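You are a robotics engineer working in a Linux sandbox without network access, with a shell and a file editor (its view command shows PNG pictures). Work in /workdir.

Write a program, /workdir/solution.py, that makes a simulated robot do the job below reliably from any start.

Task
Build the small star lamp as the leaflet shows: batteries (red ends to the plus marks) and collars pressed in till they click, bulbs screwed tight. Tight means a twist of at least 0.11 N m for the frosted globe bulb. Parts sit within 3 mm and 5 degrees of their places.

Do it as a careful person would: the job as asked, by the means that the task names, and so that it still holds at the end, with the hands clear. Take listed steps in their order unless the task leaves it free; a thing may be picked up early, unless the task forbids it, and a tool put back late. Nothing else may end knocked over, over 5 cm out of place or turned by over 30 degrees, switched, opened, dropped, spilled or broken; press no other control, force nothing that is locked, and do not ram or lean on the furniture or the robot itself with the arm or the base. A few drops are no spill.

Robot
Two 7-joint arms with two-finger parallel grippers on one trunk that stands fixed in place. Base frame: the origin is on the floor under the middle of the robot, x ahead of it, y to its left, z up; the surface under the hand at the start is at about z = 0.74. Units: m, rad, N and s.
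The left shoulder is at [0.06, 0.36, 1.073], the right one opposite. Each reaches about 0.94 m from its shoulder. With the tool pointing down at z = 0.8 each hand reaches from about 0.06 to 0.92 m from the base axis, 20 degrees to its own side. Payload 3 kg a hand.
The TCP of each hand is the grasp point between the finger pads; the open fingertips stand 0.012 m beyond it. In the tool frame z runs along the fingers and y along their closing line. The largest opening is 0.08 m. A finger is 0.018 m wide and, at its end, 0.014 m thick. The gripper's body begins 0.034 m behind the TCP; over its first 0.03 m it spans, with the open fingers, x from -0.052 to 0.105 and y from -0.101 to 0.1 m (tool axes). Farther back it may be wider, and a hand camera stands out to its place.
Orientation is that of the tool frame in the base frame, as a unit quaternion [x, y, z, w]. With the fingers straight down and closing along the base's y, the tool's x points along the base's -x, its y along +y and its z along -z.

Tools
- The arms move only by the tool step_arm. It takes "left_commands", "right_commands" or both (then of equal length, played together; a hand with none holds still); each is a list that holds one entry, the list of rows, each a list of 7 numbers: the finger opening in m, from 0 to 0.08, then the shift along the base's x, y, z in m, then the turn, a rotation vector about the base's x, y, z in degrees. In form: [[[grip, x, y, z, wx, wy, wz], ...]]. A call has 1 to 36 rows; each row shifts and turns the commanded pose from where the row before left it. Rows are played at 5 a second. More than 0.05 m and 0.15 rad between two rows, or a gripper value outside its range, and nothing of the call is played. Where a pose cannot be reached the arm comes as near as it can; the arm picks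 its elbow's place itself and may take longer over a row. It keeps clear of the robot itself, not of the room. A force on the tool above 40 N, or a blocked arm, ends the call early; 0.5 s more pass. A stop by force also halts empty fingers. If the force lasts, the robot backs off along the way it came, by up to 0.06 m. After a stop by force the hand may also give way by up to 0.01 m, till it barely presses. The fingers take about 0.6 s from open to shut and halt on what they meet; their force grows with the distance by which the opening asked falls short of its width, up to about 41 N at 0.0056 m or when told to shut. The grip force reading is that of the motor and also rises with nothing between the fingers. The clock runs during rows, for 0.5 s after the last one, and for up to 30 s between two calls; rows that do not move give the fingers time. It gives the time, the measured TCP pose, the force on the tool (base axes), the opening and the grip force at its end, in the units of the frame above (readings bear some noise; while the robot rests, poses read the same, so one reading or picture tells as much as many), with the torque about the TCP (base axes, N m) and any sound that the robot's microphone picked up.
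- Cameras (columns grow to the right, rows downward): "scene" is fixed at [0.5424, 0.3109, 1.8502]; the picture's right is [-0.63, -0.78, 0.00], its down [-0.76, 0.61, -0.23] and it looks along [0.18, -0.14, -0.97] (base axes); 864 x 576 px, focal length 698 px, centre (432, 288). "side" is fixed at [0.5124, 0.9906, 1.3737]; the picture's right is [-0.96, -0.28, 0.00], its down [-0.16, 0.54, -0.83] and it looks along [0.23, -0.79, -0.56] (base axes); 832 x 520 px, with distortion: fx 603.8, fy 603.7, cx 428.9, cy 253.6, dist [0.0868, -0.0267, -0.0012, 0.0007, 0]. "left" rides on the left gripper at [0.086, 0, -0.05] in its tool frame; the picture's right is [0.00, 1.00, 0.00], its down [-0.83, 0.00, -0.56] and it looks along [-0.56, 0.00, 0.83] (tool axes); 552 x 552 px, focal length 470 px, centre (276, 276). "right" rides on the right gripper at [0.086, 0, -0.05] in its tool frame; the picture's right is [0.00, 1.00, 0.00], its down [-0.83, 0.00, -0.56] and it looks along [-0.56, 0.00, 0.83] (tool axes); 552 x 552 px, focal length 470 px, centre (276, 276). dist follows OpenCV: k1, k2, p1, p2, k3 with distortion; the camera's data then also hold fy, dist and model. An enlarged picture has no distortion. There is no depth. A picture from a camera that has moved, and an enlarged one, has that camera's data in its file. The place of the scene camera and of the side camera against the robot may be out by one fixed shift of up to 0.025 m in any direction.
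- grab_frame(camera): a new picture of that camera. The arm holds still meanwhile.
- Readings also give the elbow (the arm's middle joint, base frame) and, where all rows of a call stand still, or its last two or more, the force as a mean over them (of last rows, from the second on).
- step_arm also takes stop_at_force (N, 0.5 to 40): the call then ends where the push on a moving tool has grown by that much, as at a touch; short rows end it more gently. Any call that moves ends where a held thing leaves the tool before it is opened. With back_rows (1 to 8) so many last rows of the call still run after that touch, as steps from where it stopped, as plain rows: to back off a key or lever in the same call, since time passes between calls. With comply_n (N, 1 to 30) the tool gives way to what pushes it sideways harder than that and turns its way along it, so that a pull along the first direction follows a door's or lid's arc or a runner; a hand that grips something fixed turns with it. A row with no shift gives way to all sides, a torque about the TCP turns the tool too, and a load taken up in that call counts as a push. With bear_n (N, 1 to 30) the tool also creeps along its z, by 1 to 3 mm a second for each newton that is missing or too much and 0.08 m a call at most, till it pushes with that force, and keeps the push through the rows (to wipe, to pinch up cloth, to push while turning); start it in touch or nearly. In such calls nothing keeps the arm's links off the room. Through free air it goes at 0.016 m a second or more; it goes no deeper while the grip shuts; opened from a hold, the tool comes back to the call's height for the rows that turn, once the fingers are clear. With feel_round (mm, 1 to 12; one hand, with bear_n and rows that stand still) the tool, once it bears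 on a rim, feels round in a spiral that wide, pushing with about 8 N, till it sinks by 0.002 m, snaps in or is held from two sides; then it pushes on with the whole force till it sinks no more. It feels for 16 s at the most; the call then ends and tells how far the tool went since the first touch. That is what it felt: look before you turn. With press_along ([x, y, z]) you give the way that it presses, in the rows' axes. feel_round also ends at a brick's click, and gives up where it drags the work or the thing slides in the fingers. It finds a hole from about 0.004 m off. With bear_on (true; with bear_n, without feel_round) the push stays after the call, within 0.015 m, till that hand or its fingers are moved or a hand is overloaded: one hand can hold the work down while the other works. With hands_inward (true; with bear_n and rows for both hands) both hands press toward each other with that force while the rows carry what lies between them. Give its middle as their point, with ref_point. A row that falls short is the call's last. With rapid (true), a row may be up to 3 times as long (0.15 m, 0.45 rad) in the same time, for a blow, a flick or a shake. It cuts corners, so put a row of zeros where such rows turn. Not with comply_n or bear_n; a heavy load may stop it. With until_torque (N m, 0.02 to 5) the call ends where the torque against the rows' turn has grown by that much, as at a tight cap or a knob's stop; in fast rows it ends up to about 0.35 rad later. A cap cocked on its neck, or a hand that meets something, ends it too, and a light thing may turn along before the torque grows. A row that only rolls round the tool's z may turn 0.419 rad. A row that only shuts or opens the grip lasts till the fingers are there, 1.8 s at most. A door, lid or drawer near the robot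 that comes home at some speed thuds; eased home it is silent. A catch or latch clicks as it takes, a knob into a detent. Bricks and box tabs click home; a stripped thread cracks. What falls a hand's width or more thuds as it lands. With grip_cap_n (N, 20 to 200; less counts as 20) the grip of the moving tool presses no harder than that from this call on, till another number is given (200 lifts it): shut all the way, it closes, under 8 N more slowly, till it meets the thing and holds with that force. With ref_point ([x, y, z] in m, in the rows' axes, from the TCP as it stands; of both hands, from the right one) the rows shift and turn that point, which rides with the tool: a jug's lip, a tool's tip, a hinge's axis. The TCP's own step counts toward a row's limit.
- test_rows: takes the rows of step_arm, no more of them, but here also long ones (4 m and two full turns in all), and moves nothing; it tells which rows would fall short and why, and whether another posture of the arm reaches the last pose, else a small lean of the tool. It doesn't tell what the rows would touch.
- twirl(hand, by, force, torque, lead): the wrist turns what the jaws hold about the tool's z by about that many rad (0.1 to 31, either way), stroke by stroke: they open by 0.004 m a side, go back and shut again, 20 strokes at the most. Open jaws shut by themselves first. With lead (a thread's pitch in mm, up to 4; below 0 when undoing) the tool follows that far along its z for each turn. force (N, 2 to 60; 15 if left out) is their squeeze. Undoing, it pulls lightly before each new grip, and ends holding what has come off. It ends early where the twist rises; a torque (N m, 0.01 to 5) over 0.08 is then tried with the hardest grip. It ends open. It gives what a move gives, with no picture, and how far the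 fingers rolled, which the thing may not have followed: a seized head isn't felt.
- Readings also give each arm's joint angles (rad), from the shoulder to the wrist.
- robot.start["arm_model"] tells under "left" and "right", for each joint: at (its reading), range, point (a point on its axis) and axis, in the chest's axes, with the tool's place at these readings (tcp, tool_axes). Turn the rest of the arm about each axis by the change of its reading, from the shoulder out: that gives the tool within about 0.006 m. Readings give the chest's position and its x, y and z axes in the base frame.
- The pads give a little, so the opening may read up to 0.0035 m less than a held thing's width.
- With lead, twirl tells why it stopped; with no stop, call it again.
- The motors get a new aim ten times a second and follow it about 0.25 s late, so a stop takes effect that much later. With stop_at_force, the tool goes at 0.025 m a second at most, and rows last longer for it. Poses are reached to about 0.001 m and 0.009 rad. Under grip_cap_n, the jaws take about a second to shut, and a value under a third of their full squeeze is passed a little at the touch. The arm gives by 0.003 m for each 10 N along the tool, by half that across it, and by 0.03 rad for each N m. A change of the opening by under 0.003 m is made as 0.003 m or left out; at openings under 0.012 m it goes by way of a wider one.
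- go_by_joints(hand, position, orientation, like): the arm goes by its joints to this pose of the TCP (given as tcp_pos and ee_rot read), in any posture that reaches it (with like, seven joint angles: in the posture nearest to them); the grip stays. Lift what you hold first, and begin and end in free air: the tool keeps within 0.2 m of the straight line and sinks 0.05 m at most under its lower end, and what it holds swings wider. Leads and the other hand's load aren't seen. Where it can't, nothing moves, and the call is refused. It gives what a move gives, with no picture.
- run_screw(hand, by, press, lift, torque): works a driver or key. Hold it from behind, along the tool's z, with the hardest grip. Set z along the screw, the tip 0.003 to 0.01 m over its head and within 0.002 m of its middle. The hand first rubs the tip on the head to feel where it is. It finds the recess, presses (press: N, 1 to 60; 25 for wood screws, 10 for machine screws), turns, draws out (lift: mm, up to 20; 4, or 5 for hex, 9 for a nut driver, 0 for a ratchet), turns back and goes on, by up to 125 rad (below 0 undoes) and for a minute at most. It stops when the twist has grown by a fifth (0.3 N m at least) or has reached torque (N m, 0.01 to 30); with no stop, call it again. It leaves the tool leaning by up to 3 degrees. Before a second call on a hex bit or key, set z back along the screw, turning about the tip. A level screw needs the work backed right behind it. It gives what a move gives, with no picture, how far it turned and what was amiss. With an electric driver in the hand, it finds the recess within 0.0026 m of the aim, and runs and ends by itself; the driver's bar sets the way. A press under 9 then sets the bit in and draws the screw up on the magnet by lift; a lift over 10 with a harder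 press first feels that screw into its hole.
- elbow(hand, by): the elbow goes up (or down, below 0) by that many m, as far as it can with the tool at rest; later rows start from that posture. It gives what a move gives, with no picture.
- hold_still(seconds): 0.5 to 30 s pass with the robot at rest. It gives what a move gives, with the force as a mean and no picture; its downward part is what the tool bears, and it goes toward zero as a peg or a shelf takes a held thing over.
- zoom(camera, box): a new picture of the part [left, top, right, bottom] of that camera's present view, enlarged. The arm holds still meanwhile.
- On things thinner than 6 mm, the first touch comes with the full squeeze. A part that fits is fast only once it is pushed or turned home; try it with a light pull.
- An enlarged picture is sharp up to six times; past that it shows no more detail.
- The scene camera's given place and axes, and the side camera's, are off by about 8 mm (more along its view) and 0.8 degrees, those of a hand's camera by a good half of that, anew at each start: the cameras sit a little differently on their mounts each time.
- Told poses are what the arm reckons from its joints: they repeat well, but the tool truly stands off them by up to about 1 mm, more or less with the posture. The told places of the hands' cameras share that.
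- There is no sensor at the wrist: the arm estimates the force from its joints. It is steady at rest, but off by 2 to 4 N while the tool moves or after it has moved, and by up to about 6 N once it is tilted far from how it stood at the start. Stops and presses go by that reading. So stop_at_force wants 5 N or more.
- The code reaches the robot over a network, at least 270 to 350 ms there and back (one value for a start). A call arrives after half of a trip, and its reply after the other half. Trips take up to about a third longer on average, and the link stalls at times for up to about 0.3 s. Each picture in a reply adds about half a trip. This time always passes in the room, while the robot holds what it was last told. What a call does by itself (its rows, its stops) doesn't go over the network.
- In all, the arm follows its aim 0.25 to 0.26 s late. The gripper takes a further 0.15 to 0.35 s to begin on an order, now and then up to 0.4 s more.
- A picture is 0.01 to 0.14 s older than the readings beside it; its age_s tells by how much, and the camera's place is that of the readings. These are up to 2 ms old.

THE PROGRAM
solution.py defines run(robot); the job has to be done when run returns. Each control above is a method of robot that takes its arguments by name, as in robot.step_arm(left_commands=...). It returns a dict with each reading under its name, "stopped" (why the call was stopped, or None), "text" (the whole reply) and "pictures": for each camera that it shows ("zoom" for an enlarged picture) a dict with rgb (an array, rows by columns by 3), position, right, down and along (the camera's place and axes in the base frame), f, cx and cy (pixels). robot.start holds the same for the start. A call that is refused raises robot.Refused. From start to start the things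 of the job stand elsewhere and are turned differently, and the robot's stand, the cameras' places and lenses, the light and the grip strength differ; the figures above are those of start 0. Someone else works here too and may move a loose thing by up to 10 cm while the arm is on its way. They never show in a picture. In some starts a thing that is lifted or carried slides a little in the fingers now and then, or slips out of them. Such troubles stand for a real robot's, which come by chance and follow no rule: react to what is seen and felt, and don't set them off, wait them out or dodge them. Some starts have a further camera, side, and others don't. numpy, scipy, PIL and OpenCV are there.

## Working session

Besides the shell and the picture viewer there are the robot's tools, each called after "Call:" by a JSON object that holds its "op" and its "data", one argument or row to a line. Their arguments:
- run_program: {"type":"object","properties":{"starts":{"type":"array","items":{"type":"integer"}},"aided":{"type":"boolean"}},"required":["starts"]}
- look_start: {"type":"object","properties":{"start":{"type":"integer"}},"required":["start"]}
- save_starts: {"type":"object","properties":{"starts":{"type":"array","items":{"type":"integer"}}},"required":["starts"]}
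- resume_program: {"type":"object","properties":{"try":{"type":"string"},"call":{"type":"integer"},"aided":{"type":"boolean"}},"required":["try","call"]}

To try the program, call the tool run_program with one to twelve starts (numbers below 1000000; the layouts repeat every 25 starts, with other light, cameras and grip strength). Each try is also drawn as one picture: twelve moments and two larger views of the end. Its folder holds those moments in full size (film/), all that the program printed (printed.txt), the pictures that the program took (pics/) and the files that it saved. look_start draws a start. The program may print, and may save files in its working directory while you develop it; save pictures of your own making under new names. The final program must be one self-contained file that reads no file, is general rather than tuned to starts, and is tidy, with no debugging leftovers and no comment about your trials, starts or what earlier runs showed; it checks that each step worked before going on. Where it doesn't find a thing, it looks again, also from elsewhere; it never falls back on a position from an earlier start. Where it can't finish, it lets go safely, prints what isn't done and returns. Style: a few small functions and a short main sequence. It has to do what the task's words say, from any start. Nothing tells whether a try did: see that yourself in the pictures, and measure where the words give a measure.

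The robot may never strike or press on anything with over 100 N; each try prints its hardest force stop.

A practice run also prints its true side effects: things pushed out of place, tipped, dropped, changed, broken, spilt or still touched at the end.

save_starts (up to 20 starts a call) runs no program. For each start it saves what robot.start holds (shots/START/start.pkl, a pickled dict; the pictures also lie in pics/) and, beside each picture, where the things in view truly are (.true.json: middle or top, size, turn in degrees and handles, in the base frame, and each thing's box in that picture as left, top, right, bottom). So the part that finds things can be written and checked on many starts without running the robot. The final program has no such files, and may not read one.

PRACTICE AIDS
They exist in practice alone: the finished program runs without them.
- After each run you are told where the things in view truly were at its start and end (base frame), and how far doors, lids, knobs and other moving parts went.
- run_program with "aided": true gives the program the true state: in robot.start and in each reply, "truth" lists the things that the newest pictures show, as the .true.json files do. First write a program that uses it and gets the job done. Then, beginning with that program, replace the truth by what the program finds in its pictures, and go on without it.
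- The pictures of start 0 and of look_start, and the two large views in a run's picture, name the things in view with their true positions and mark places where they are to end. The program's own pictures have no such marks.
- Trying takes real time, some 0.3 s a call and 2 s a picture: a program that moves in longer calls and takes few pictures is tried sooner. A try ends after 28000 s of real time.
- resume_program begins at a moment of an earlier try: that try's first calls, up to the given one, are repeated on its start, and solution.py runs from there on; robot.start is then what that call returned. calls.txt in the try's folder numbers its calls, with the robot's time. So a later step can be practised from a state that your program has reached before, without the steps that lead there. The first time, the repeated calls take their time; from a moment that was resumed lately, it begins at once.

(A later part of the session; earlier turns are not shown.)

```bash
cd /workdir; for s in 0 1 2 3 4 5; do echo "--- $s"; awk '/== stand_bulb/{f=1} f' runs/038_start$s/log.txt | grep "stray (\| grip \[\|!!!!\|DROP\| over \|settled.*" | grep -v "settled off \[-\?[01]\.. -\?[01]\.. \|no bulb" | cut -c9-150 | head -10; done
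```

```text
--- 0
c166]   DROP at row 4 of 14
c168] !!!! setback the bulb slipped out of the fingers
c188]   v60 stray ('bulb', '[742.5 -90.0 757.5] [0.0 0.0 96.0]', 'truth [0.741, -0.078, 0.754] yaw 6.0 tilt 71')
c188]   grip [0.0 -0.0 6.0] [-0.0 turn 0 w 33 lean 0 clear 54.1
c201]   v63 over [683.5 -202.2 757.5] [0.0 0.0 21.4] truth [0.693, -0.199, 0.754] yaw -76.0 tilt 71
c255]   DROP at row 4 of 12
c257] !!!! setback the bulb slipped out of the fingers
c276]   v91 stray ('bulb', '[762.5 72.5 757.5] [0.0 0.0 120.0]', 'truth [0.756, 0.083, 0.754] yaw -156.0 tilt 71')
c276]   grip [0.0 0.0 9.0] [0.0 1 turn 0 w 33 lean 16 clear -4.1
c290]   v94 over [683.5 -199.8 757.5] [0.0 0.0 26.2] truth [0.692, -0.195, 0.754] yaw 101.0 tilt 71
--- 1
c156]   DROP at row 5 of 13
c158] !!!! setback the bulb slipped out of the fingers
c177]   v55 stray ('bulb', '[787.5 115.0 765.0] [0.0 0.0 168.0]', 'truth [0.779, 0.118, 0.761] yaw 113.0 tilt 117')
c177]   grip [2.6 1.2 9.0] [-26.6 turn -20 w 33 lean 37 clear -23.8
c181] !!!! setback the right hand was stopped on its way
c200]   v65 stray ('bulb', '[787.5 117.5 765.0] [0.0 0.0 180.0]', 'truth [0.779, 0.118, 0.761] yaw 113.0 tilt 117')
c200]   grip [-1.9 0.7 9.0] [-25. turn -20 w 33 lean 39 clear -25.7
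c206] !!!! setback the fingers missed the bulb
c226]   v75 stray ('bulb', '[790.0 125.0 765.0] [0.0 0.0 180.0]', 'truth [0.781, 0.124, 0.761] yaw 128.0 tilt 117')
c226]   grip [-1.9 0.7 9.0] [-25. turn -20 w 33 lean 39 clear -26.8
--- 2
c168]   DROP at row 9 of 14
c170] !!!! setback the bulb slipped out of the fingers
c220]   DROP at row 11 of 15
c222] !!!! setback the bulb slipped out of the fingers
c250]   v84 stray ('bulb', '[607.5 147.5 787.5] [0.0 0.0 -36.0]', 'truth [0.616, 0.144, 0.796] yaw 179.0 tilt 159')
c250]   grip [-0.0 0.0 9.0] [-56. turn 40 w 33 lean 25 clear 1.6
c263]   v87 over [689.6 -170.2 757.5] [0.0 0.0 70.0] truth [0.694, -0.162, 0.754] yaw 130.0 tilt 71
--- 3
c141]   DROP at row 9 of 13
c143] !!!! setback the bulb slipped out of the fingers
c162]   v50 stray ('bulb', '[760.0 47.5 757.5] [0.0 0.0 156.0]', 'truth [0.749, 0.053, 0.754] yaw 46.0 tilt 71')
c162]   grip [0.0 0.0 9.0] [58.1  turn 40 w 33 lean 12 clear 5.1
c175]   v53 over [685.6 -199.7 757.5] [0.0 0.0 20.4] truth [0.695, -0.195, 0.754] yaw -104.0 tilt 71
c241]   DROP at row 8 of 12
c243] !!!! setback the bulb slipped out of the fingers
--- 4
c154]   DROP at row 6 of 14
c156] !!!! setback the bulb slipped out of the fingers
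c220]   DROP at row 7 of 14
c222] !!!! setback the bulb slipped out of the fingers
--- 5
c167]   DROP at row 6 of 11
c169] !!!! setback the bulb slipped out of the fingers
c188]   v59 stray ('bulb', '[865.0 157.5 757.5] [0.0 0.0 -24.0]', 'truth [0.875, 0.153, 0.754] yaw -144.0 tilt 71')
c188]   grip [2.0 0.0 9.0] [-144. turn 180 w 33 lean 39 clear -1.3
c193] !!!! setback the right hand can't reach [0.84  0.14  0.805]
c211]   v69 stray ('bulb', '[865.0 157.5 757.5] [0.0 0.0 -24.0]', 'truth [0.875, 0.153, 0.754] yaw -144.0 tilt 71')
c211]   grip [2.0 0.0 9.0] [-144. turn 180 w 33 lean 39 clear -1.4
c216] !!!! setback the right hand can't reach [0.84  0.14  0.805]
c234]   v79 stray ('bulb', '[865.0 157.5 757.5] [0.0 0.0 -24.0]', 'truth [0.875, 0.153, 0.754] yaw -144.0 tilt 71')
c234]   grip [2.0 0.0 9.0] [-144. turn 180 w 33 lean 39 clear -1.4
```

```bash
cd /workdir; ls; ls src dev runs | head -150; cat src/build.sh; wc -l src/*.py
```

```text
dev
pics
runs
shots
solution.py
src
src_v1
src_v2
src_v3
src_v4
src_v5
start0
view
dev:
an.npy
an.py
bulbstat.py
chk.py
cmp.py
cs.py
e1.py
e2.py
e3.py
e4.py
e5.py
e6.py
e7.py
fit0.py
flip.py
fv.py
geo.py
holds.py
hov.pkl
hov.py
lib0.py
lv.py
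m1.py
m2.py
mont.py
ov0.py
sheet32.py
sheet34.py
stray.py
stray2.py
stray3.py
t0.py
t1.py
t2.py
t3.py
t4.py
t5.py
t6.py
t7.py
x0.npy
x1.py
x2.py
x3.py
z.py
zfree.py

runs:
003_start0
004_start0
005_start0
006_start0
007_start0
008_start0
009_start0
010_start0
011_start0
012_start0
013_start0
014_start0
015_start0
016_start0
017_start0
018_start0
019_start0
020_start0
021_start0
022_start0
023_start1
023_start2
023_start3
024_start3
025_start10
025_start11
025_start12
025_start13
025_start14
025_start15
025_start4
025_start5
025_start6
025_start7
025_start8
025_start9
026_start25
026_start26
026_start27
026_start28
026_start32
026_start41
026_start42
026_start43
026_start44
026_start45
026_start46
026_start47
027_start48
027_start49
027_start50
027_start51
027_start52
027_start53
027_start54
027_start55
027_start56
027_start61
027_start64
027_start71
028_start48
029_start48
030_start48
031_start48
032_start0
032_start10
032_start12
032_start2
032_start3
032_start5
032_start7
032_start8
033_start100
033_start101
033_start102
033_start103
033_start104
033_start105
033_start106
033_start107
033_start108
033_start109
033_start110
033_start111
034_start0
034_start1
034_start10
034_start12
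034_start2
034_start3
034_start4
034_start5
034_start6
034_start8
035_start0
035_start1
035_start2
035_start3
035_start4
035_start5
035_start6
035_start7
#!/bin/bash
# build.sh [dev [extra]] 
cd /workdir/src
if [ "$1" = dev ]; then cat a_vision.py b_hand.py c_job.py z_hook.py > ../solution.py; [ -n "$2" ] && echo "$2" >> ../solution.py; else cat a_vision.py b_hand.py c_job.py > ../solution.py; fi
cd ..; python3 -m pyflakes solution.py 2>/dev/null; python3 -c "import solution"; wc -l solution.py
  394 src/a_vision.py
  169 src/b_hand.py
  774 src/c_job.py
  112 src/z_hook.py
 1449 total
```

```bash
cd /workdir; cat src/a_vision.py
```

```text
"""Builds the small star lamp: batteries, face, collars and bulbs, in the leaflet's order."""
from collections import namedtuple
from copy import copy
from dataclasses import dataclass
from itertools import product

import cv2
import numpy as np
from scipy.ndimage import map_coordinates
from scipy.optimize import least_squares
from scipy.spatial.transform import Rotation

MM = 0.001
DEG = np.pi / 180
TABLE = 0.74
UP = np.array([0.0, 0.0, 1.0])
FIFTHS = np.arange(5) * 72 * DEG


# ---------------------------------------------------------------- poses, as 4 x 4 matrices

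def frame(position=(0, 0, 0), turn=(0, 0, 0)):
    pose = np.eye(4)
    pose[:3, :3] = Rotation.from_rotvec(turn).as_matrix()
    pose[:3, 3] = position
    return pose


def apply(pose, points):
    return np.asarray(points) @ pose[:3, :3].T + pose[:3, 3]


def shifted(pose, shift):
    return frame(shift) @ pose


def yaw_of(pose):
    return np.arctan2(pose[1, 0], pose[0, 0])


def turn_of(matrix):
    return Rotation.from_matrix(matrix[:3, :3]).as_rotvec()


def weighed(pose, length, angle):
    """How far the pose is from none, in these units."""
    return np.r_[pose[:3, 3] / length, turn_of(pose) / angle]


def level(angles):
    """Horizontal unit vectors at these angles."""
    return np.stack([np.cos(angles), np.sin(angles), np.zeros_like(angles)], -1)


def apart(a, b):
    """Horizontal distance between two points."""
    return np.hypot(a[0] - b[0], a[1] - b[1])


def wrapped(angle, period=2 * np.pi):
    return (angle + period / 2) % period - period / 2


# ---------------------------------------------------------------- pictures

class View:
    """A hand camera's picture, white-balanced, with the camera's corrected pose."""

    def __init__(self, picture, mount, gains):
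        axes = np.array([picture[key] for key in ("right", "down", "along")]).T
        self.told = frame(picture["position"], turn_of(axes))
        self.camera = self.told @ mount
        self.focal, self.centre = picture["f"], np.array([picture["cx"], picture["cy"]]) - 0.5
        r, g, b = cv2.split(cv2.GaussianBlur(np.float32(picture["rgb"] * gains), (0, 0), 0.8) + 4)
        self.red, self.yellow, self.light = np.log(r / g), np.log(g / b), g / 128
        self.brassy = (g - b) / np.maximum(g - 34, 25) + 0.6 * np.clip((g - 200) / 50, 0, 1)
        self.shades = (self.red, self.yellow, self.brassy, b / 128, (r - b) / 128)
        self.clear = np.ones(g.shape, bool)

    def project(self, points, camera=None):
        camera = self.camera if camera is None else camera
        seen = (points - camera[:3, 3]) @ camera[:3, :3]
        return seen[..., :2] / np.maximum(seen[..., 2:], MM) * self.focal + self.centre

    def hide_below(self, points):
        """Rules out the picture's rows from these points down, where the fingers and their load are."""
        self.clear[max(0, int(np.min(self.project(points)[..., 1])) - 6):] = False

    def hide(self, kind, pose):
        """Rules out what the held part covers."""
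        if kind is FACE:
            self.clear &= cv2.dilate(np.uint8(is_copper(self)), np.ones((7, 7))) == 0
        else:
            self.hide_below(apply(pose, [[-25 * MM, 0, -7 * MM] if kind is BATTERY else [-17 * MM, 0, -9 * MM],
                                         [0, 0, -40 * MM * (kind is BULB)]]))

    def whole(self):
        view = copy(self)
        view.clear = np.ones_like(self.clear)
        return view

    def without(self, centres, radius):
        """The view less what balls of that radius cover."""
        view, clear = copy(self), np.uint8(self.clear)
        for centre in centres:
            rim = self.project(centre + radius * BALL)
            cv2.fillConvexPoly(clear, cv2.convexHull(np.int32(np.clip(rim, -5000, 5000))), 0)
        view.clear = clear > 0
        return view

    def sample(self, image, pixels):
        return map_coordinates(np.float32(image), [pixels[..., 1], pixels[..., 0]], order=1)

    def plan(self, mask, height):
        """The mask laid on the table's grid at that height: 1 in it, -1 off it, 0 where unseen."""
        pixels = np.float32(self.project(GRID + height * UP))
        return cv2.remap(np.float32((2.0 * mask - 1) * self.clear), pixels, None, cv2.INTER_LINEAR)


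def white_balance(picture):
    """Channel gains that give the wooden table its usual colour."""
    view = View(picture, np.eye(4), np.ones(3))
    wood = (abs(view.red - 0.23) < 0.17) & (abs(view.yellow - 0.5) < 0.17)
    return np.exp([0.23 - np.median(view.red[wood]), 0, np.median(view.yellow[wood]) - 0.5])


BALL = np.vstack([np.cos(rise) * level(np.arange(0, 360, 20) * DEG) + np.sin(rise) * UP for rise in np.arange(-80, 90, 20) * DEG])
CELL = 2.5 * MM
GRID = np.stack(np.meshgrid(np.arange(0.45, 1.0, CELL), np.arange(-0.5, 0.75, CELL), [0.0], indexing="ij"), -1)[:, :, 0]


def is_brass(view):
    rims = cv2.morphologyEx(np.uint8(view.brassy > np.maximum(0.68, view.red + 0.38)), cv2.MORPH_OPEN, np.ones((2, 2)))
    outlines = cv2.findContours(rims, cv2.RETR_EXTERNAL, cv2.CHAIN_APPROX_SIMPLE)[0]
    return cv2.drawContours(rims, [cv2.convexHull(outline) for outline in outlines], -1, 1, -1) > 0


def is_bare(view):
    return (abs(view.yellow - 0.5) < 0.09) & (view.red < 0.35)


def is_copper(view):
    return view.red > 0.4


def is_lamp(view):
    return is_copper(view) | (view.yellow < 0.27)


def is_white(view):
    return (abs(view.yellow) < 0.25) & (view.light > 0.7)


def is_pale(view):
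    return (view.yellow < 0.38) & (view.red < 0.25) & (view.light > 0.5)


def is_blue(view):
    return (view.yellow < -0.15) & (view.red < -0.1)


def is_red(view):
    return (view.red > 0.55) & (view.yellow < 0.3)


# ---------------------------------------------------------------- shapes
# A shape gives the edges seen from an eye, one row for each sample: point, outward direction,
# tangent, and the blend of View.shades that drops on crossing the edge outward.

REDDER, YELLOWER, BRASSIER, WHITER, COOLER = np.diag([1.0, 1.0, 1.0, 1.0, -1.0])
PALER = 0.5 * WHITER - YELLOWER

SOCKET_SPREAD, SOCKET_TOP = 74.2 * MM, 45 * MM
SOCKETS = SOCKET_SPREAD * level(FIFTHS)
SLOTS = np.array([[14.5, 0, 16], [-14.5, 0, 16]]) * MM
PLUS_MARKS = np.array([[14.5, -36.2, 6], [-14.5, -36.2, 6]]) * MM
PAN_STAR, PAN_WALL = (142 * MM, 70 * MM), 35 * MM
FACE_STAR, FACE_SEAT = (133 * MM, 65.7 * MM), 27 * MM
GLOBE, CELL_RADIUS = 17.5 * MM, 7.1 * MM
LOOSE_BULB, TIGHT_BULB, THREAD = 77 * MM, 68.54 * MM, 2.82 * MM
ON_SIDE = frame(turn=(0, -71 * DEG, 0))


def edges(points, outward, tangents, blend):
    return np.hstack([points, outward, tangents, np.tile(blend, (len(points), 1))])


def moved(rows, pose):
    turn = pose[:3, :3].T
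    return np.hstack([apply(pose, rows[:, :3]), rows[:, 3:6] @ turn, rows[:, 6:9] @ turn, rows[:, 9:]])


def circle(radius, height, blend, count=36):
    outward = level(np.arange(count) * 2 * np.pi / count)
    return edges(radius * outward + height * UP, outward, np.cross(UP, outward), blend)


def star_corners(tip, notch):
    return level(np.arange(10) * 36 * DEG) * np.tile([tip, notch], 5)[:, None]


def star(size, blend, count=16):
    corners = star_corners(*size)
    sides = np.roll(corners, -1, 0) - corners
    points = (corners[:, None] + np.linspace(0.08, 0.92, count)[:, None] * sides[:, None]).reshape(-1, 3)
    tangents = np.repeat(sides / np.linalg.norm(sides[0]), count, 0)
    return edges(points, np.cross(tangents, UP), tangents, blend)


def facing(rows, eye):
    return ((eye - rows[:, :3]) * rows[:, 3:6]).sum(1) > 0


def prism(outline, bottom, top, eye):
    """The outline's silhouette when drawn up from bottom to top and seen from above."""
    rows = outline.copy()
    rows[:, 2] = np.where(facing(outline, eye), bottom, top)
    return rows


def flanks(radius, heights, eye, blend):
    """The two straight sides of an upright cylinder."""
    spread = np.arccos(min(1.0, radius / np.hypot(*eye[:2])))
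    outward = np.repeat(level(np.arctan2(eye[1], eye[0]) + np.array([-spread, spread])), len(heights), 0)
    return edges(radius * outward + np.tile(heights, 2)[:, None] * UP, outward, np.tile(UP, (len(outward), 1)), blend)


def socket_shape(eye):
    return np.vstack([circle(10.65 * MM, 44.7 * MM, WHITER), circle(7.27 * MM, 44.6 * MM, -WHITER)])


def lamp_shape(eye):
    return np.vstack([prism(star(PAN_STAR, COOLER), 0.6 * MM, PAN_WALL, eye)]
                     + [moved(socket_shape(eye - place), frame(place)) for place in SOCKETS])


def hole(radius, blend, count):
    rows = circle(radius, 0, blend, count)
    rows[:, 3:6] *= -1
    return rows


def face_shape(eye):
    holes = [moved(hole(11.7 * MM, REDDER, 24), frame(place)) for place in SOCKETS]
    return prism(np.vstack([star(FACE_STAR, REDDER, 32)] + holes), 0, 3 * MM, eye)


def collar_shape(eye):
    bottom, top = -7 * MM, 5.8 * MM
    bore = prism(hole(11 * MM, BRASSIER, 40), bottom, top, eye)
    other_end = bore[:, :2] + (eye[:2] - bore[:, :2]) * (bottom + top - 2 * bore[:, 2:3]) / (eye[2] - bore[:, 2:3])
    return np.vstack([prism(circle(15.4 * MM, 0, BRASSIER, 60), bottom, top, eye), bore[np.hypot(*other_end.T) < 10.5 * MM]])


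def globe_shape(eye):
    distance = np.linalg.norm(eye)
    axis = np.cross(UP, eye)
    toward = frame(turn=axis / np.linalg.norm(axis) * np.arccos(eye[2] / distance))
    ring = circle(GLOBE * np.sqrt(1 - (GLOBE / distance) ** 2), GLOBE ** 2 / distance, PALER, 72)
    return moved(ring, toward)


def toppled_shape(eye):
    """A bulb that lies on its side, its stem ahead along x."""
    stem = flanks(6.2 * MM, np.linspace(-34, -23, 18) * MM, apply(ON_SIDE.T, eye), PALER)
    return np.vstack([globe_shape(eye), moved(stem, ON_SIDE)])


def battery_shape(eye):
    """The battery lies along x, its red end ahead."""
    laid = frame(turn=(0, -90 * DEG, 0))
    eye = apply(laid.T, eye)
    end, seam = circle(CELL_RADIUS, 24.5 * MM, COOLER), circle(CELL_RADIUS, -11.4 * MM, COOLER)
    end, seam = end[facing(end, eye) != (eye[2] > 25 * MM)], seam[facing(seam, eye)]
    seam[:, 3:6] = -UP
    return moved(np.vstack([end, seam, flanks(CELL_RADIUS, np.linspace(-8, 22, 16) * MM, eye, COOLER),
                            flanks(CELL_RADIUS, np.linspace(-22, -13, 5) * MM, eye, REDDER)]), laid)


def box(left, right, half):
    return np.array([[left, -half], [right, -half], [right, half], [left, half]]) * MM


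@dataclass(eq=False)
class Kind:
    """How a kind of thing is told: its edges, and its coloured patches as they show between two heights."""
    name: str
    shape: object
    rests: tuple
    heights: tuple
    patches: list
    yaws: object = (0,)


STAR_YAWS = np.arange(0, 72, 4) * DEG
LAMP = Kind("pan", lamp_shape, (0,), (0, PAN_WALL), [(is_lamp, star_corners(*PAN_STAR))], STAR_YAWS)
FACE = Kind("face", face_shape, (0,), (0, 3 * MM), [(is_copper, star_corners(*FACE_STAR))], STAR_YAWS)
COLLAR = Kind("collar", collar_shape, (7 * MM,), (-7 * MM, 7 * MM), [(is_brass, circle(15.5 * MM, 0, WHITER))])
BULB = Kind("bulb", globe_shape, (43.8 * MM,), (-4 * MM, 4 * MM), [(is_white, circle(GLOBE, 0, WHITER))])
BATTERY = Kind("battery", battery_shape, (13 * MM, CELL_RADIUS), (2 * MM, 4 * MM),
               [(is_blue, box(-25, 11, 7)), (is_red, box(11, 25, 7))], np.arange(0, 360, 12) * DEG)
TOPPLED = Kind("bulb", toppled_shape, np.array([17.5, 25, 37, 47.5, 55, 62]) * MM, (-6 * MM, 0),
               BULB.patches + [(is_pale, box(12, 35, 6.5))], BATTERY.yaws)


# ---------------------------------------------------------------- finding and measuring things

def stencil(outline, yaw):
    """A filter that answers 1 to a patch of this outline: a band inside it less a band outside."""
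    size = 2 * int(np.linalg.norm(outline[:, :2], axis=1).max() / CELL) + 13
    corners = outline[:, :2] @ frame(turn=yaw * UP)[:2, :2].T / CELL + size / 2
    fine = cv2.fillPoly(np.zeros((4 * size,) * 2, np.float32), [np.int32(4 * corners[:, ::-1])], 1)
    patch = cv2.resize(fine, (size, size), interpolation=cv2.INTER_AREA)
    bands = cv2.GaussianBlur(patch, (0, 0), 1.2) - cv2.GaussianBlur(patch, (0, 0), 2.5)
    return bands / (bands * (2 * patch - 1)).sum()


def matches(views, kind, height):
    """How well the kind's patches fit the views at each place of the grid at that height, for each of its yaws."""
    plans = [np.mean([np.minimum(*[view.plan(mask(view), height + z) for z in kind.heights]) for view in views], 0)
             for mask, _ in kind.patches]
    fits = [[cv2.filter2D(plan, -1, stencil(outline, yaw), borderType=cv2.BORDER_CONSTANT) for yaw in kind.yaws]
            for plan, (_, outline) in zip(plans, kind.patches)]
    return np.prod(np.maximum(fits, 0), 0) ** (1 / len(fits))


def spot(views, ways, least):
    """Kind and rough pose of the things that the views show lying in one of these ways (kind, height), best first."""
    options = [(kind, frame((TABLE + height) * UP, yaw * UP)) for kind, height in ways for yaw in kind.yaws]
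    scores = np.concatenate([matches(views, kind, TABLE + height) for kind, height in ways])
    best, found = scores.max(0), []
    while best.max() > least and len(found) < 12:
        cell = np.unravel_index(best.argmax(), best.shape)
        kind, pose = options[scores[:, cell[0], cell[1]].argmax()]
        found.append((kind, shifted(pose, GRID[cell])))
        best[np.linalg.norm(GRID - GRID[cell], axis=2) < 0.02] = 0
    return found


def trace(view, shape, pose, reach):
    """Looks for each visible edge sample up to reach pixels to either side of where it is expected."""
    rows = shape(apply(np.linalg.inv(pose), view.camera[:3, 3]))
    pixels, outward, ahead = [view.project(apply(pose, rows[:, :3] + 1e-4 * way))
                              for way in (0, rows[:, 3:6], rows[:, 6:9])]
    normals = (ahead - pixels)[:, ::-1] * [1, -1]
    normals *= (np.sign((normals * (outward - pixels)).sum(1)) / (np.linalg.norm(normals, axis=1) + 1e-9))[:, None]
    offsets = np.arange(-reach - 1, reach + 1.1, 0.5)
    line = pixels[:, None] + offsets[:, None] * normals[:, None]
    visible = view.sample(view.clear, line[:, [len(offsets) // 2 - 5, len(offsets) // 2 + 5]]).min(1) > 0.99
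    rows, line, pixels, normals = rows[visible], line[visible], pixels[visible], normals[visible]
    profile = sum(view.sample(shade, line) * rows[:, [9 + k]] for k, shade in enumerate(view.shades))
    drop = (profile[:, :-2] - profile[:, 2:]) * (view.sample(view.clear, line) > 0.99)[:, 2:]
    peak = 1 + (drop * (1 - 0.5 * (offsets[1:-1] / reach) ** 2))[:, 1:-1].argmax(1)
    before, top, after = [drop[np.arange(len(drop)), peak + k] for k in (-1, 0, 1)]
    offset = offsets[peak + 1] + 0.25 * np.clip((before - after) / np.minimum(before - 2 * top + after, -1e-6), -2, 2)
    weights = np.clip((top - 0.015) / 0.03, 0, 1)
    return rows[:, :3], pixels + offset[:, None] * normals, normals * weights[:, None]


def misses(view, traced, pose, camera=None):
    points, found, normals = traced
    return ((view.project(apply(pose, points), camera) - found) * normals).sum(1)


def refine(view, shape, pose, give, doubt=7 * MM):
    """Fits the pose to edges up to doubt away; give is the play in its six freedoms (mm, degrees).

    Returns the pose and the share of the visible edges that bear it out."""
    scale = np.array(give) * np.repeat([MM, DEG], 3)
    step = np.zeros(6)

    def stepped(step):
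        return pose @ frame(*np.split(step * scale, 2))

    def costs(step, traced, tolerance):
        errors = misses(view, traced, stepped(step))
        return np.r_[np.sign(errors) * tolerance * np.sqrt(np.log1p((errors / tolerance) ** 2)), step]

    widest = max(6, doubt * view.focal / np.linalg.norm(pose[:3, 3] - view.camera[:3, 3]))
    for reach in np.geomspace(widest, 2, 5).round():
        traced = trace(view, shape, stepped(step), reach)
        if len(traced[0]) < 15:
            return pose, 0.0
        step = least_squares(costs, step, args=(traced, reach / 3), max_nfev=12).x
    sharp = np.linalg.norm(traced[2], axis=1) > 0.5
    return stepped(step), np.mean(sharp & (abs(misses(view, traced, stepped(step))) < 1.2))


def measure(view, kind, guess):
    """Fits the pose of a thing that lies level, at whichever of its resting heights suits the view best."""
    give = (10, 10, 5 * (kind in (LAMP, FACE)), 0, 0, 8 * (len(kind.yaws) > 1))
    ray = guess[:3, 3] - view.camera[:3, 3]
    fits = [refine(view, kind.shape, shifted(guess, ray / ray[2] * (rest - kind.rests[0])), give) for rest in kind.rests]
    return max(fits, key=lambda fit: fit[1] - 0.1 * (fit is not fits[0]))
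```

```bash
cd /workdir; cat src/b_hand.py
```

```text
# ---------------------------------------------------------------- the hands

class Setback(Exception):
    """A step did not work out and may be tried again."""


DOWN = frame(turn=(0, np.pi, 0))
CAMERA = frame((0.086, 0, -0.05), (0, -34.2 * DEG, 0)) @ frame(turn=90 * DEG * UP)
SIGHT = apply(CAMERA, [0, -0.12, 1]) - CAMERA[:3, 3]
ARM_LENGTH = 0.697


def stance(position, heading, lean):
    """A tool pose: pointing down, turned to the heading, then tipped by the rotation vector lean."""
    return frame(position, lean) @ frame(turn=heading * UP) @ DOWN


def backed(pose, distance):
    return pose @ frame(-distance * UP)


class Hand:
    """One arm. Its pose is where it was last measured, its aim where it has been told to be."""

    def __init__(self, robot, side):
        self.robot, self.side = robot, side
        self.sign = 1 if side == "left" else -1
        self.shoulder = np.array([0.06, 0.36 * self.sign, 1.073])
        self.heading = (-45 if side == "left" else 180) * DEG
        self.gains, self.mount = white_balance(robot.start["pictures"][side]), np.eye(4)
        self.grip, self.clicks, self.load, self.bias = 0.08, 0, None, np.zeros(3)
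        self.read(robot.start)
        self.aim = self.pose

    def read(self, reply):
        turn = Rotation.from_quat(reply[self.side + "_ee_rot"]).as_rotvec()
        self.pose = frame(reply[self.side + "_tcp_pos"] + self.bias, turn)
        self.opening = reply[self.side + "_opening"]
        self.torque = reply[self.side + "_torque"][2]
        self.clicks += "snap" in (reply.get("heard") or "")

    def look(self):
        """Takes a picture, and brings the hand's readings into line with its camera's place."""
        view = View(self.robot.grab_frame(camera=self.side)["pictures"][self.side], self.mount, self.gains)
        self.aim = view.told @ np.linalg.inv(CAMERA)
        self.bias = self.bias + (self.aim - self.pose)[:3, 3]
        self.pose = self.aim
        view.hide_below(apply(self.pose, [0.011, 0, 0.014]))
        return view

    def play(self, rows, **options):
        """Plays rows of shift and turn (rad) at the present grip; tells whether they were stopped."""
        for first in range(0, len(rows), 36):
            batch = [[self.grip, *map(float, row[:3]), *map(float, np.degrees(row[3:]))] for row in rows[first:first + 36]]
            try:
                reply = self.robot.step_arm(**{self.side + "_commands": [batch]}, **options)
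            except self.robot.Refused as refusal:
                raise Setback(f"the {self.side} hand refused a move: {refusal}") from refusal
            self.read(reply)
            if self.load and self.opening < HOLDS[self.load.kind].width - 4 * MM:
                self.aim = self.pose
                raise Setback(f"the {self.load.kind.name} slipped out of the fingers")
            if reply["stopped"]:
                self.aim = self.pose
                return True
        for row in rows:
            self.aim = frame(self.aim[:3, 3] + row[:3], turn_of(frame(turn=row[3:]) @ self.aim))
        return False

    def jaws(self, opening):
        self.grip = opening
        self.play([np.zeros(6)])

    def bearing(self, point):
        return np.arctan2(point[1] - self.shoulder[1], point[0] - self.shoulder[0])

    def parts_of(self, pose):
        """Position, heading and lean of a pose, the heading taken within the wrist's range."""
        axis = np.cross(-UP, pose[:3, 2])
        lean = axis / np.sinc(np.arccos(np.clip(-pose[2, 2], -1, 1)) / np.pi)
        middle = self.bearing(pose[:3, 3]) - self.sign * 45 * DEG
        return np.r_[pose[:3, 3], middle + wrapped(yaw_of(frame(turn=-lean) @ pose @ DOWN) - middle), lean]

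    def move(self, *targets, pace=0.04, **options):
        """Goes through the poses in straight lines, pace metres a row at most."""
        path = [self.aim]
        for target in targets:
            start, change = self.parts_of(path[-1]), self.parts_of(target) - self.parts_of(path[-1])
            turning = np.linalg.norm(change[4:]) * 1.2 + abs(change[3])
            count = int(max(np.linalg.norm(change[:3]) / pace, turning / 0.14)) + 1
            path += [stance(at[:3], at[3], at[4:]) for at in start + np.outer(np.arange(1, count + 1) / count, change)]
        return self.play([np.r_[b[:3, 3] - a[:3, 3], turn_of(b[:3, :3] @ a[:3, :3].T)]
                          for a, b in zip(path, path[1:])], **options)

    def reach(self, *targets):
        """Moves through free air, and makes sure that the hand has arrived."""
        for _ in range(3):
            if self.move(*targets):
                raise Setback(f"the {self.side} hand was stopped on its way")
            targets = targets[-1:]
            if abs(weighed(np.linalg.inv(self.pose) @ targets[0], 3 * MM, DEG)).max() < 1:
                return
            self.aim = self.pose
        raise Setback(f"the {self.side} hand can't reach {targets[0][:3, 3].round(3)}")

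    def route(self, target, height=TABLE + 0.115):
        """The way to the pose over a height that clears the work."""
        return [shifted(pose, (height - pose[2, 3]) * UP) for pose in (self.aim, target) if pose[2, 3] < height] + [target]

    def travel(self, *goal):
        self.reach(*self.route(*goal))

    def feel(self, *targets, force=12):
        """Goes slowly through the poses till it meets that force; tells whether it did."""
        return self.move(*targets, pace=4 * MM, stop_at_force=force)

    def feel_round(self):
        """Bears on a rim with what it holds, and circles till that sinks in."""
        self.play([np.zeros(6)] * 3, bear_n=8, feel_round=4, press_along=[0, 0, -1])
        self.aim = self.pose

    def press(self, force, depth=0.035):
        """Presses down, drawing in a little, since the arm gives way outward under load."""
        way = -UP - 0.2 * level(self.bearing(self.aim[:3, 3]))
        return self.feel(shifted(self.aim, depth * way), force=force)

    def rise(self, height):
        self.move(shifted(self.pose, height * UP), pace=0.02)

    def can_reach(self, pose):
        arm = apply(pose, -0.207 * UP) - self.shoulder
        across = arm - (arm @ pose[:3, 2]) * pose[:3, 2]
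        return np.linalg.norm(arm - 0.088 * across / np.linalg.norm(across)) < ARM_LENGTH

    def can_turn_to(self, heading):
        return abs(wrapped(heading + self.sign * 45 * DEG)) < 150 * DEG

    def aimed(self, position, heading, pitch=0.0):
        """The pose at that heading from the arm's bearing; a pitch tips the fingers to the camera's side."""
        return frame(position, (self.bearing(position) + heading) * UP) @ DOWN @ frame(turn=(0, pitch, 0))

    def leaning(self, position, heading, lean):
        """The pose at that heading from the arm's bearing, leaning away from the shoulder."""
        bearing = self.bearing(position)
        return stance(position, bearing + heading, -lean * level(bearing + 90 * DEG))

    def reaching(self, position, heading, least_lean=0, offset=(0, 0, 0)):
        """The pose that leans no more than it must to be within reach, shifted by the offset in its own axes."""
        for lean in np.arange(least_lean, 41, 2) * DEG:
            pose = self.leaning(position, heading, lean) @ frame(offset)
            if self.can_reach(pose):
                break
        return pose

    def look_at(self, point, distance, heading=None, least_lean=0):
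        """Aims the camera at the point from that far off and takes a picture."""
        heading = self.heading if heading is None else heading
        pose = self.reaching(point, heading, 20 if heading == 180 * DEG else least_lean, -distance * SIGHT - CAMERA[:3, 3])
        if self.move(*self.route(pose)):
            raise Setback(f"the {self.side} hand was stopped on its way")
        return self.look()

    def park(self):
        place = np.array([0.52, 0.47 if self.side == "left" else -0.3, TABLE + 0.25])
        if np.linalg.norm(self.pose[:3, 3] - place) > 0.02:
            heading = self.parts_of(self.pose)[3] - self.bearing(self.pose[:3, 3])
            self.move(*self.route(self.leaning(place, heading, 0)))
```

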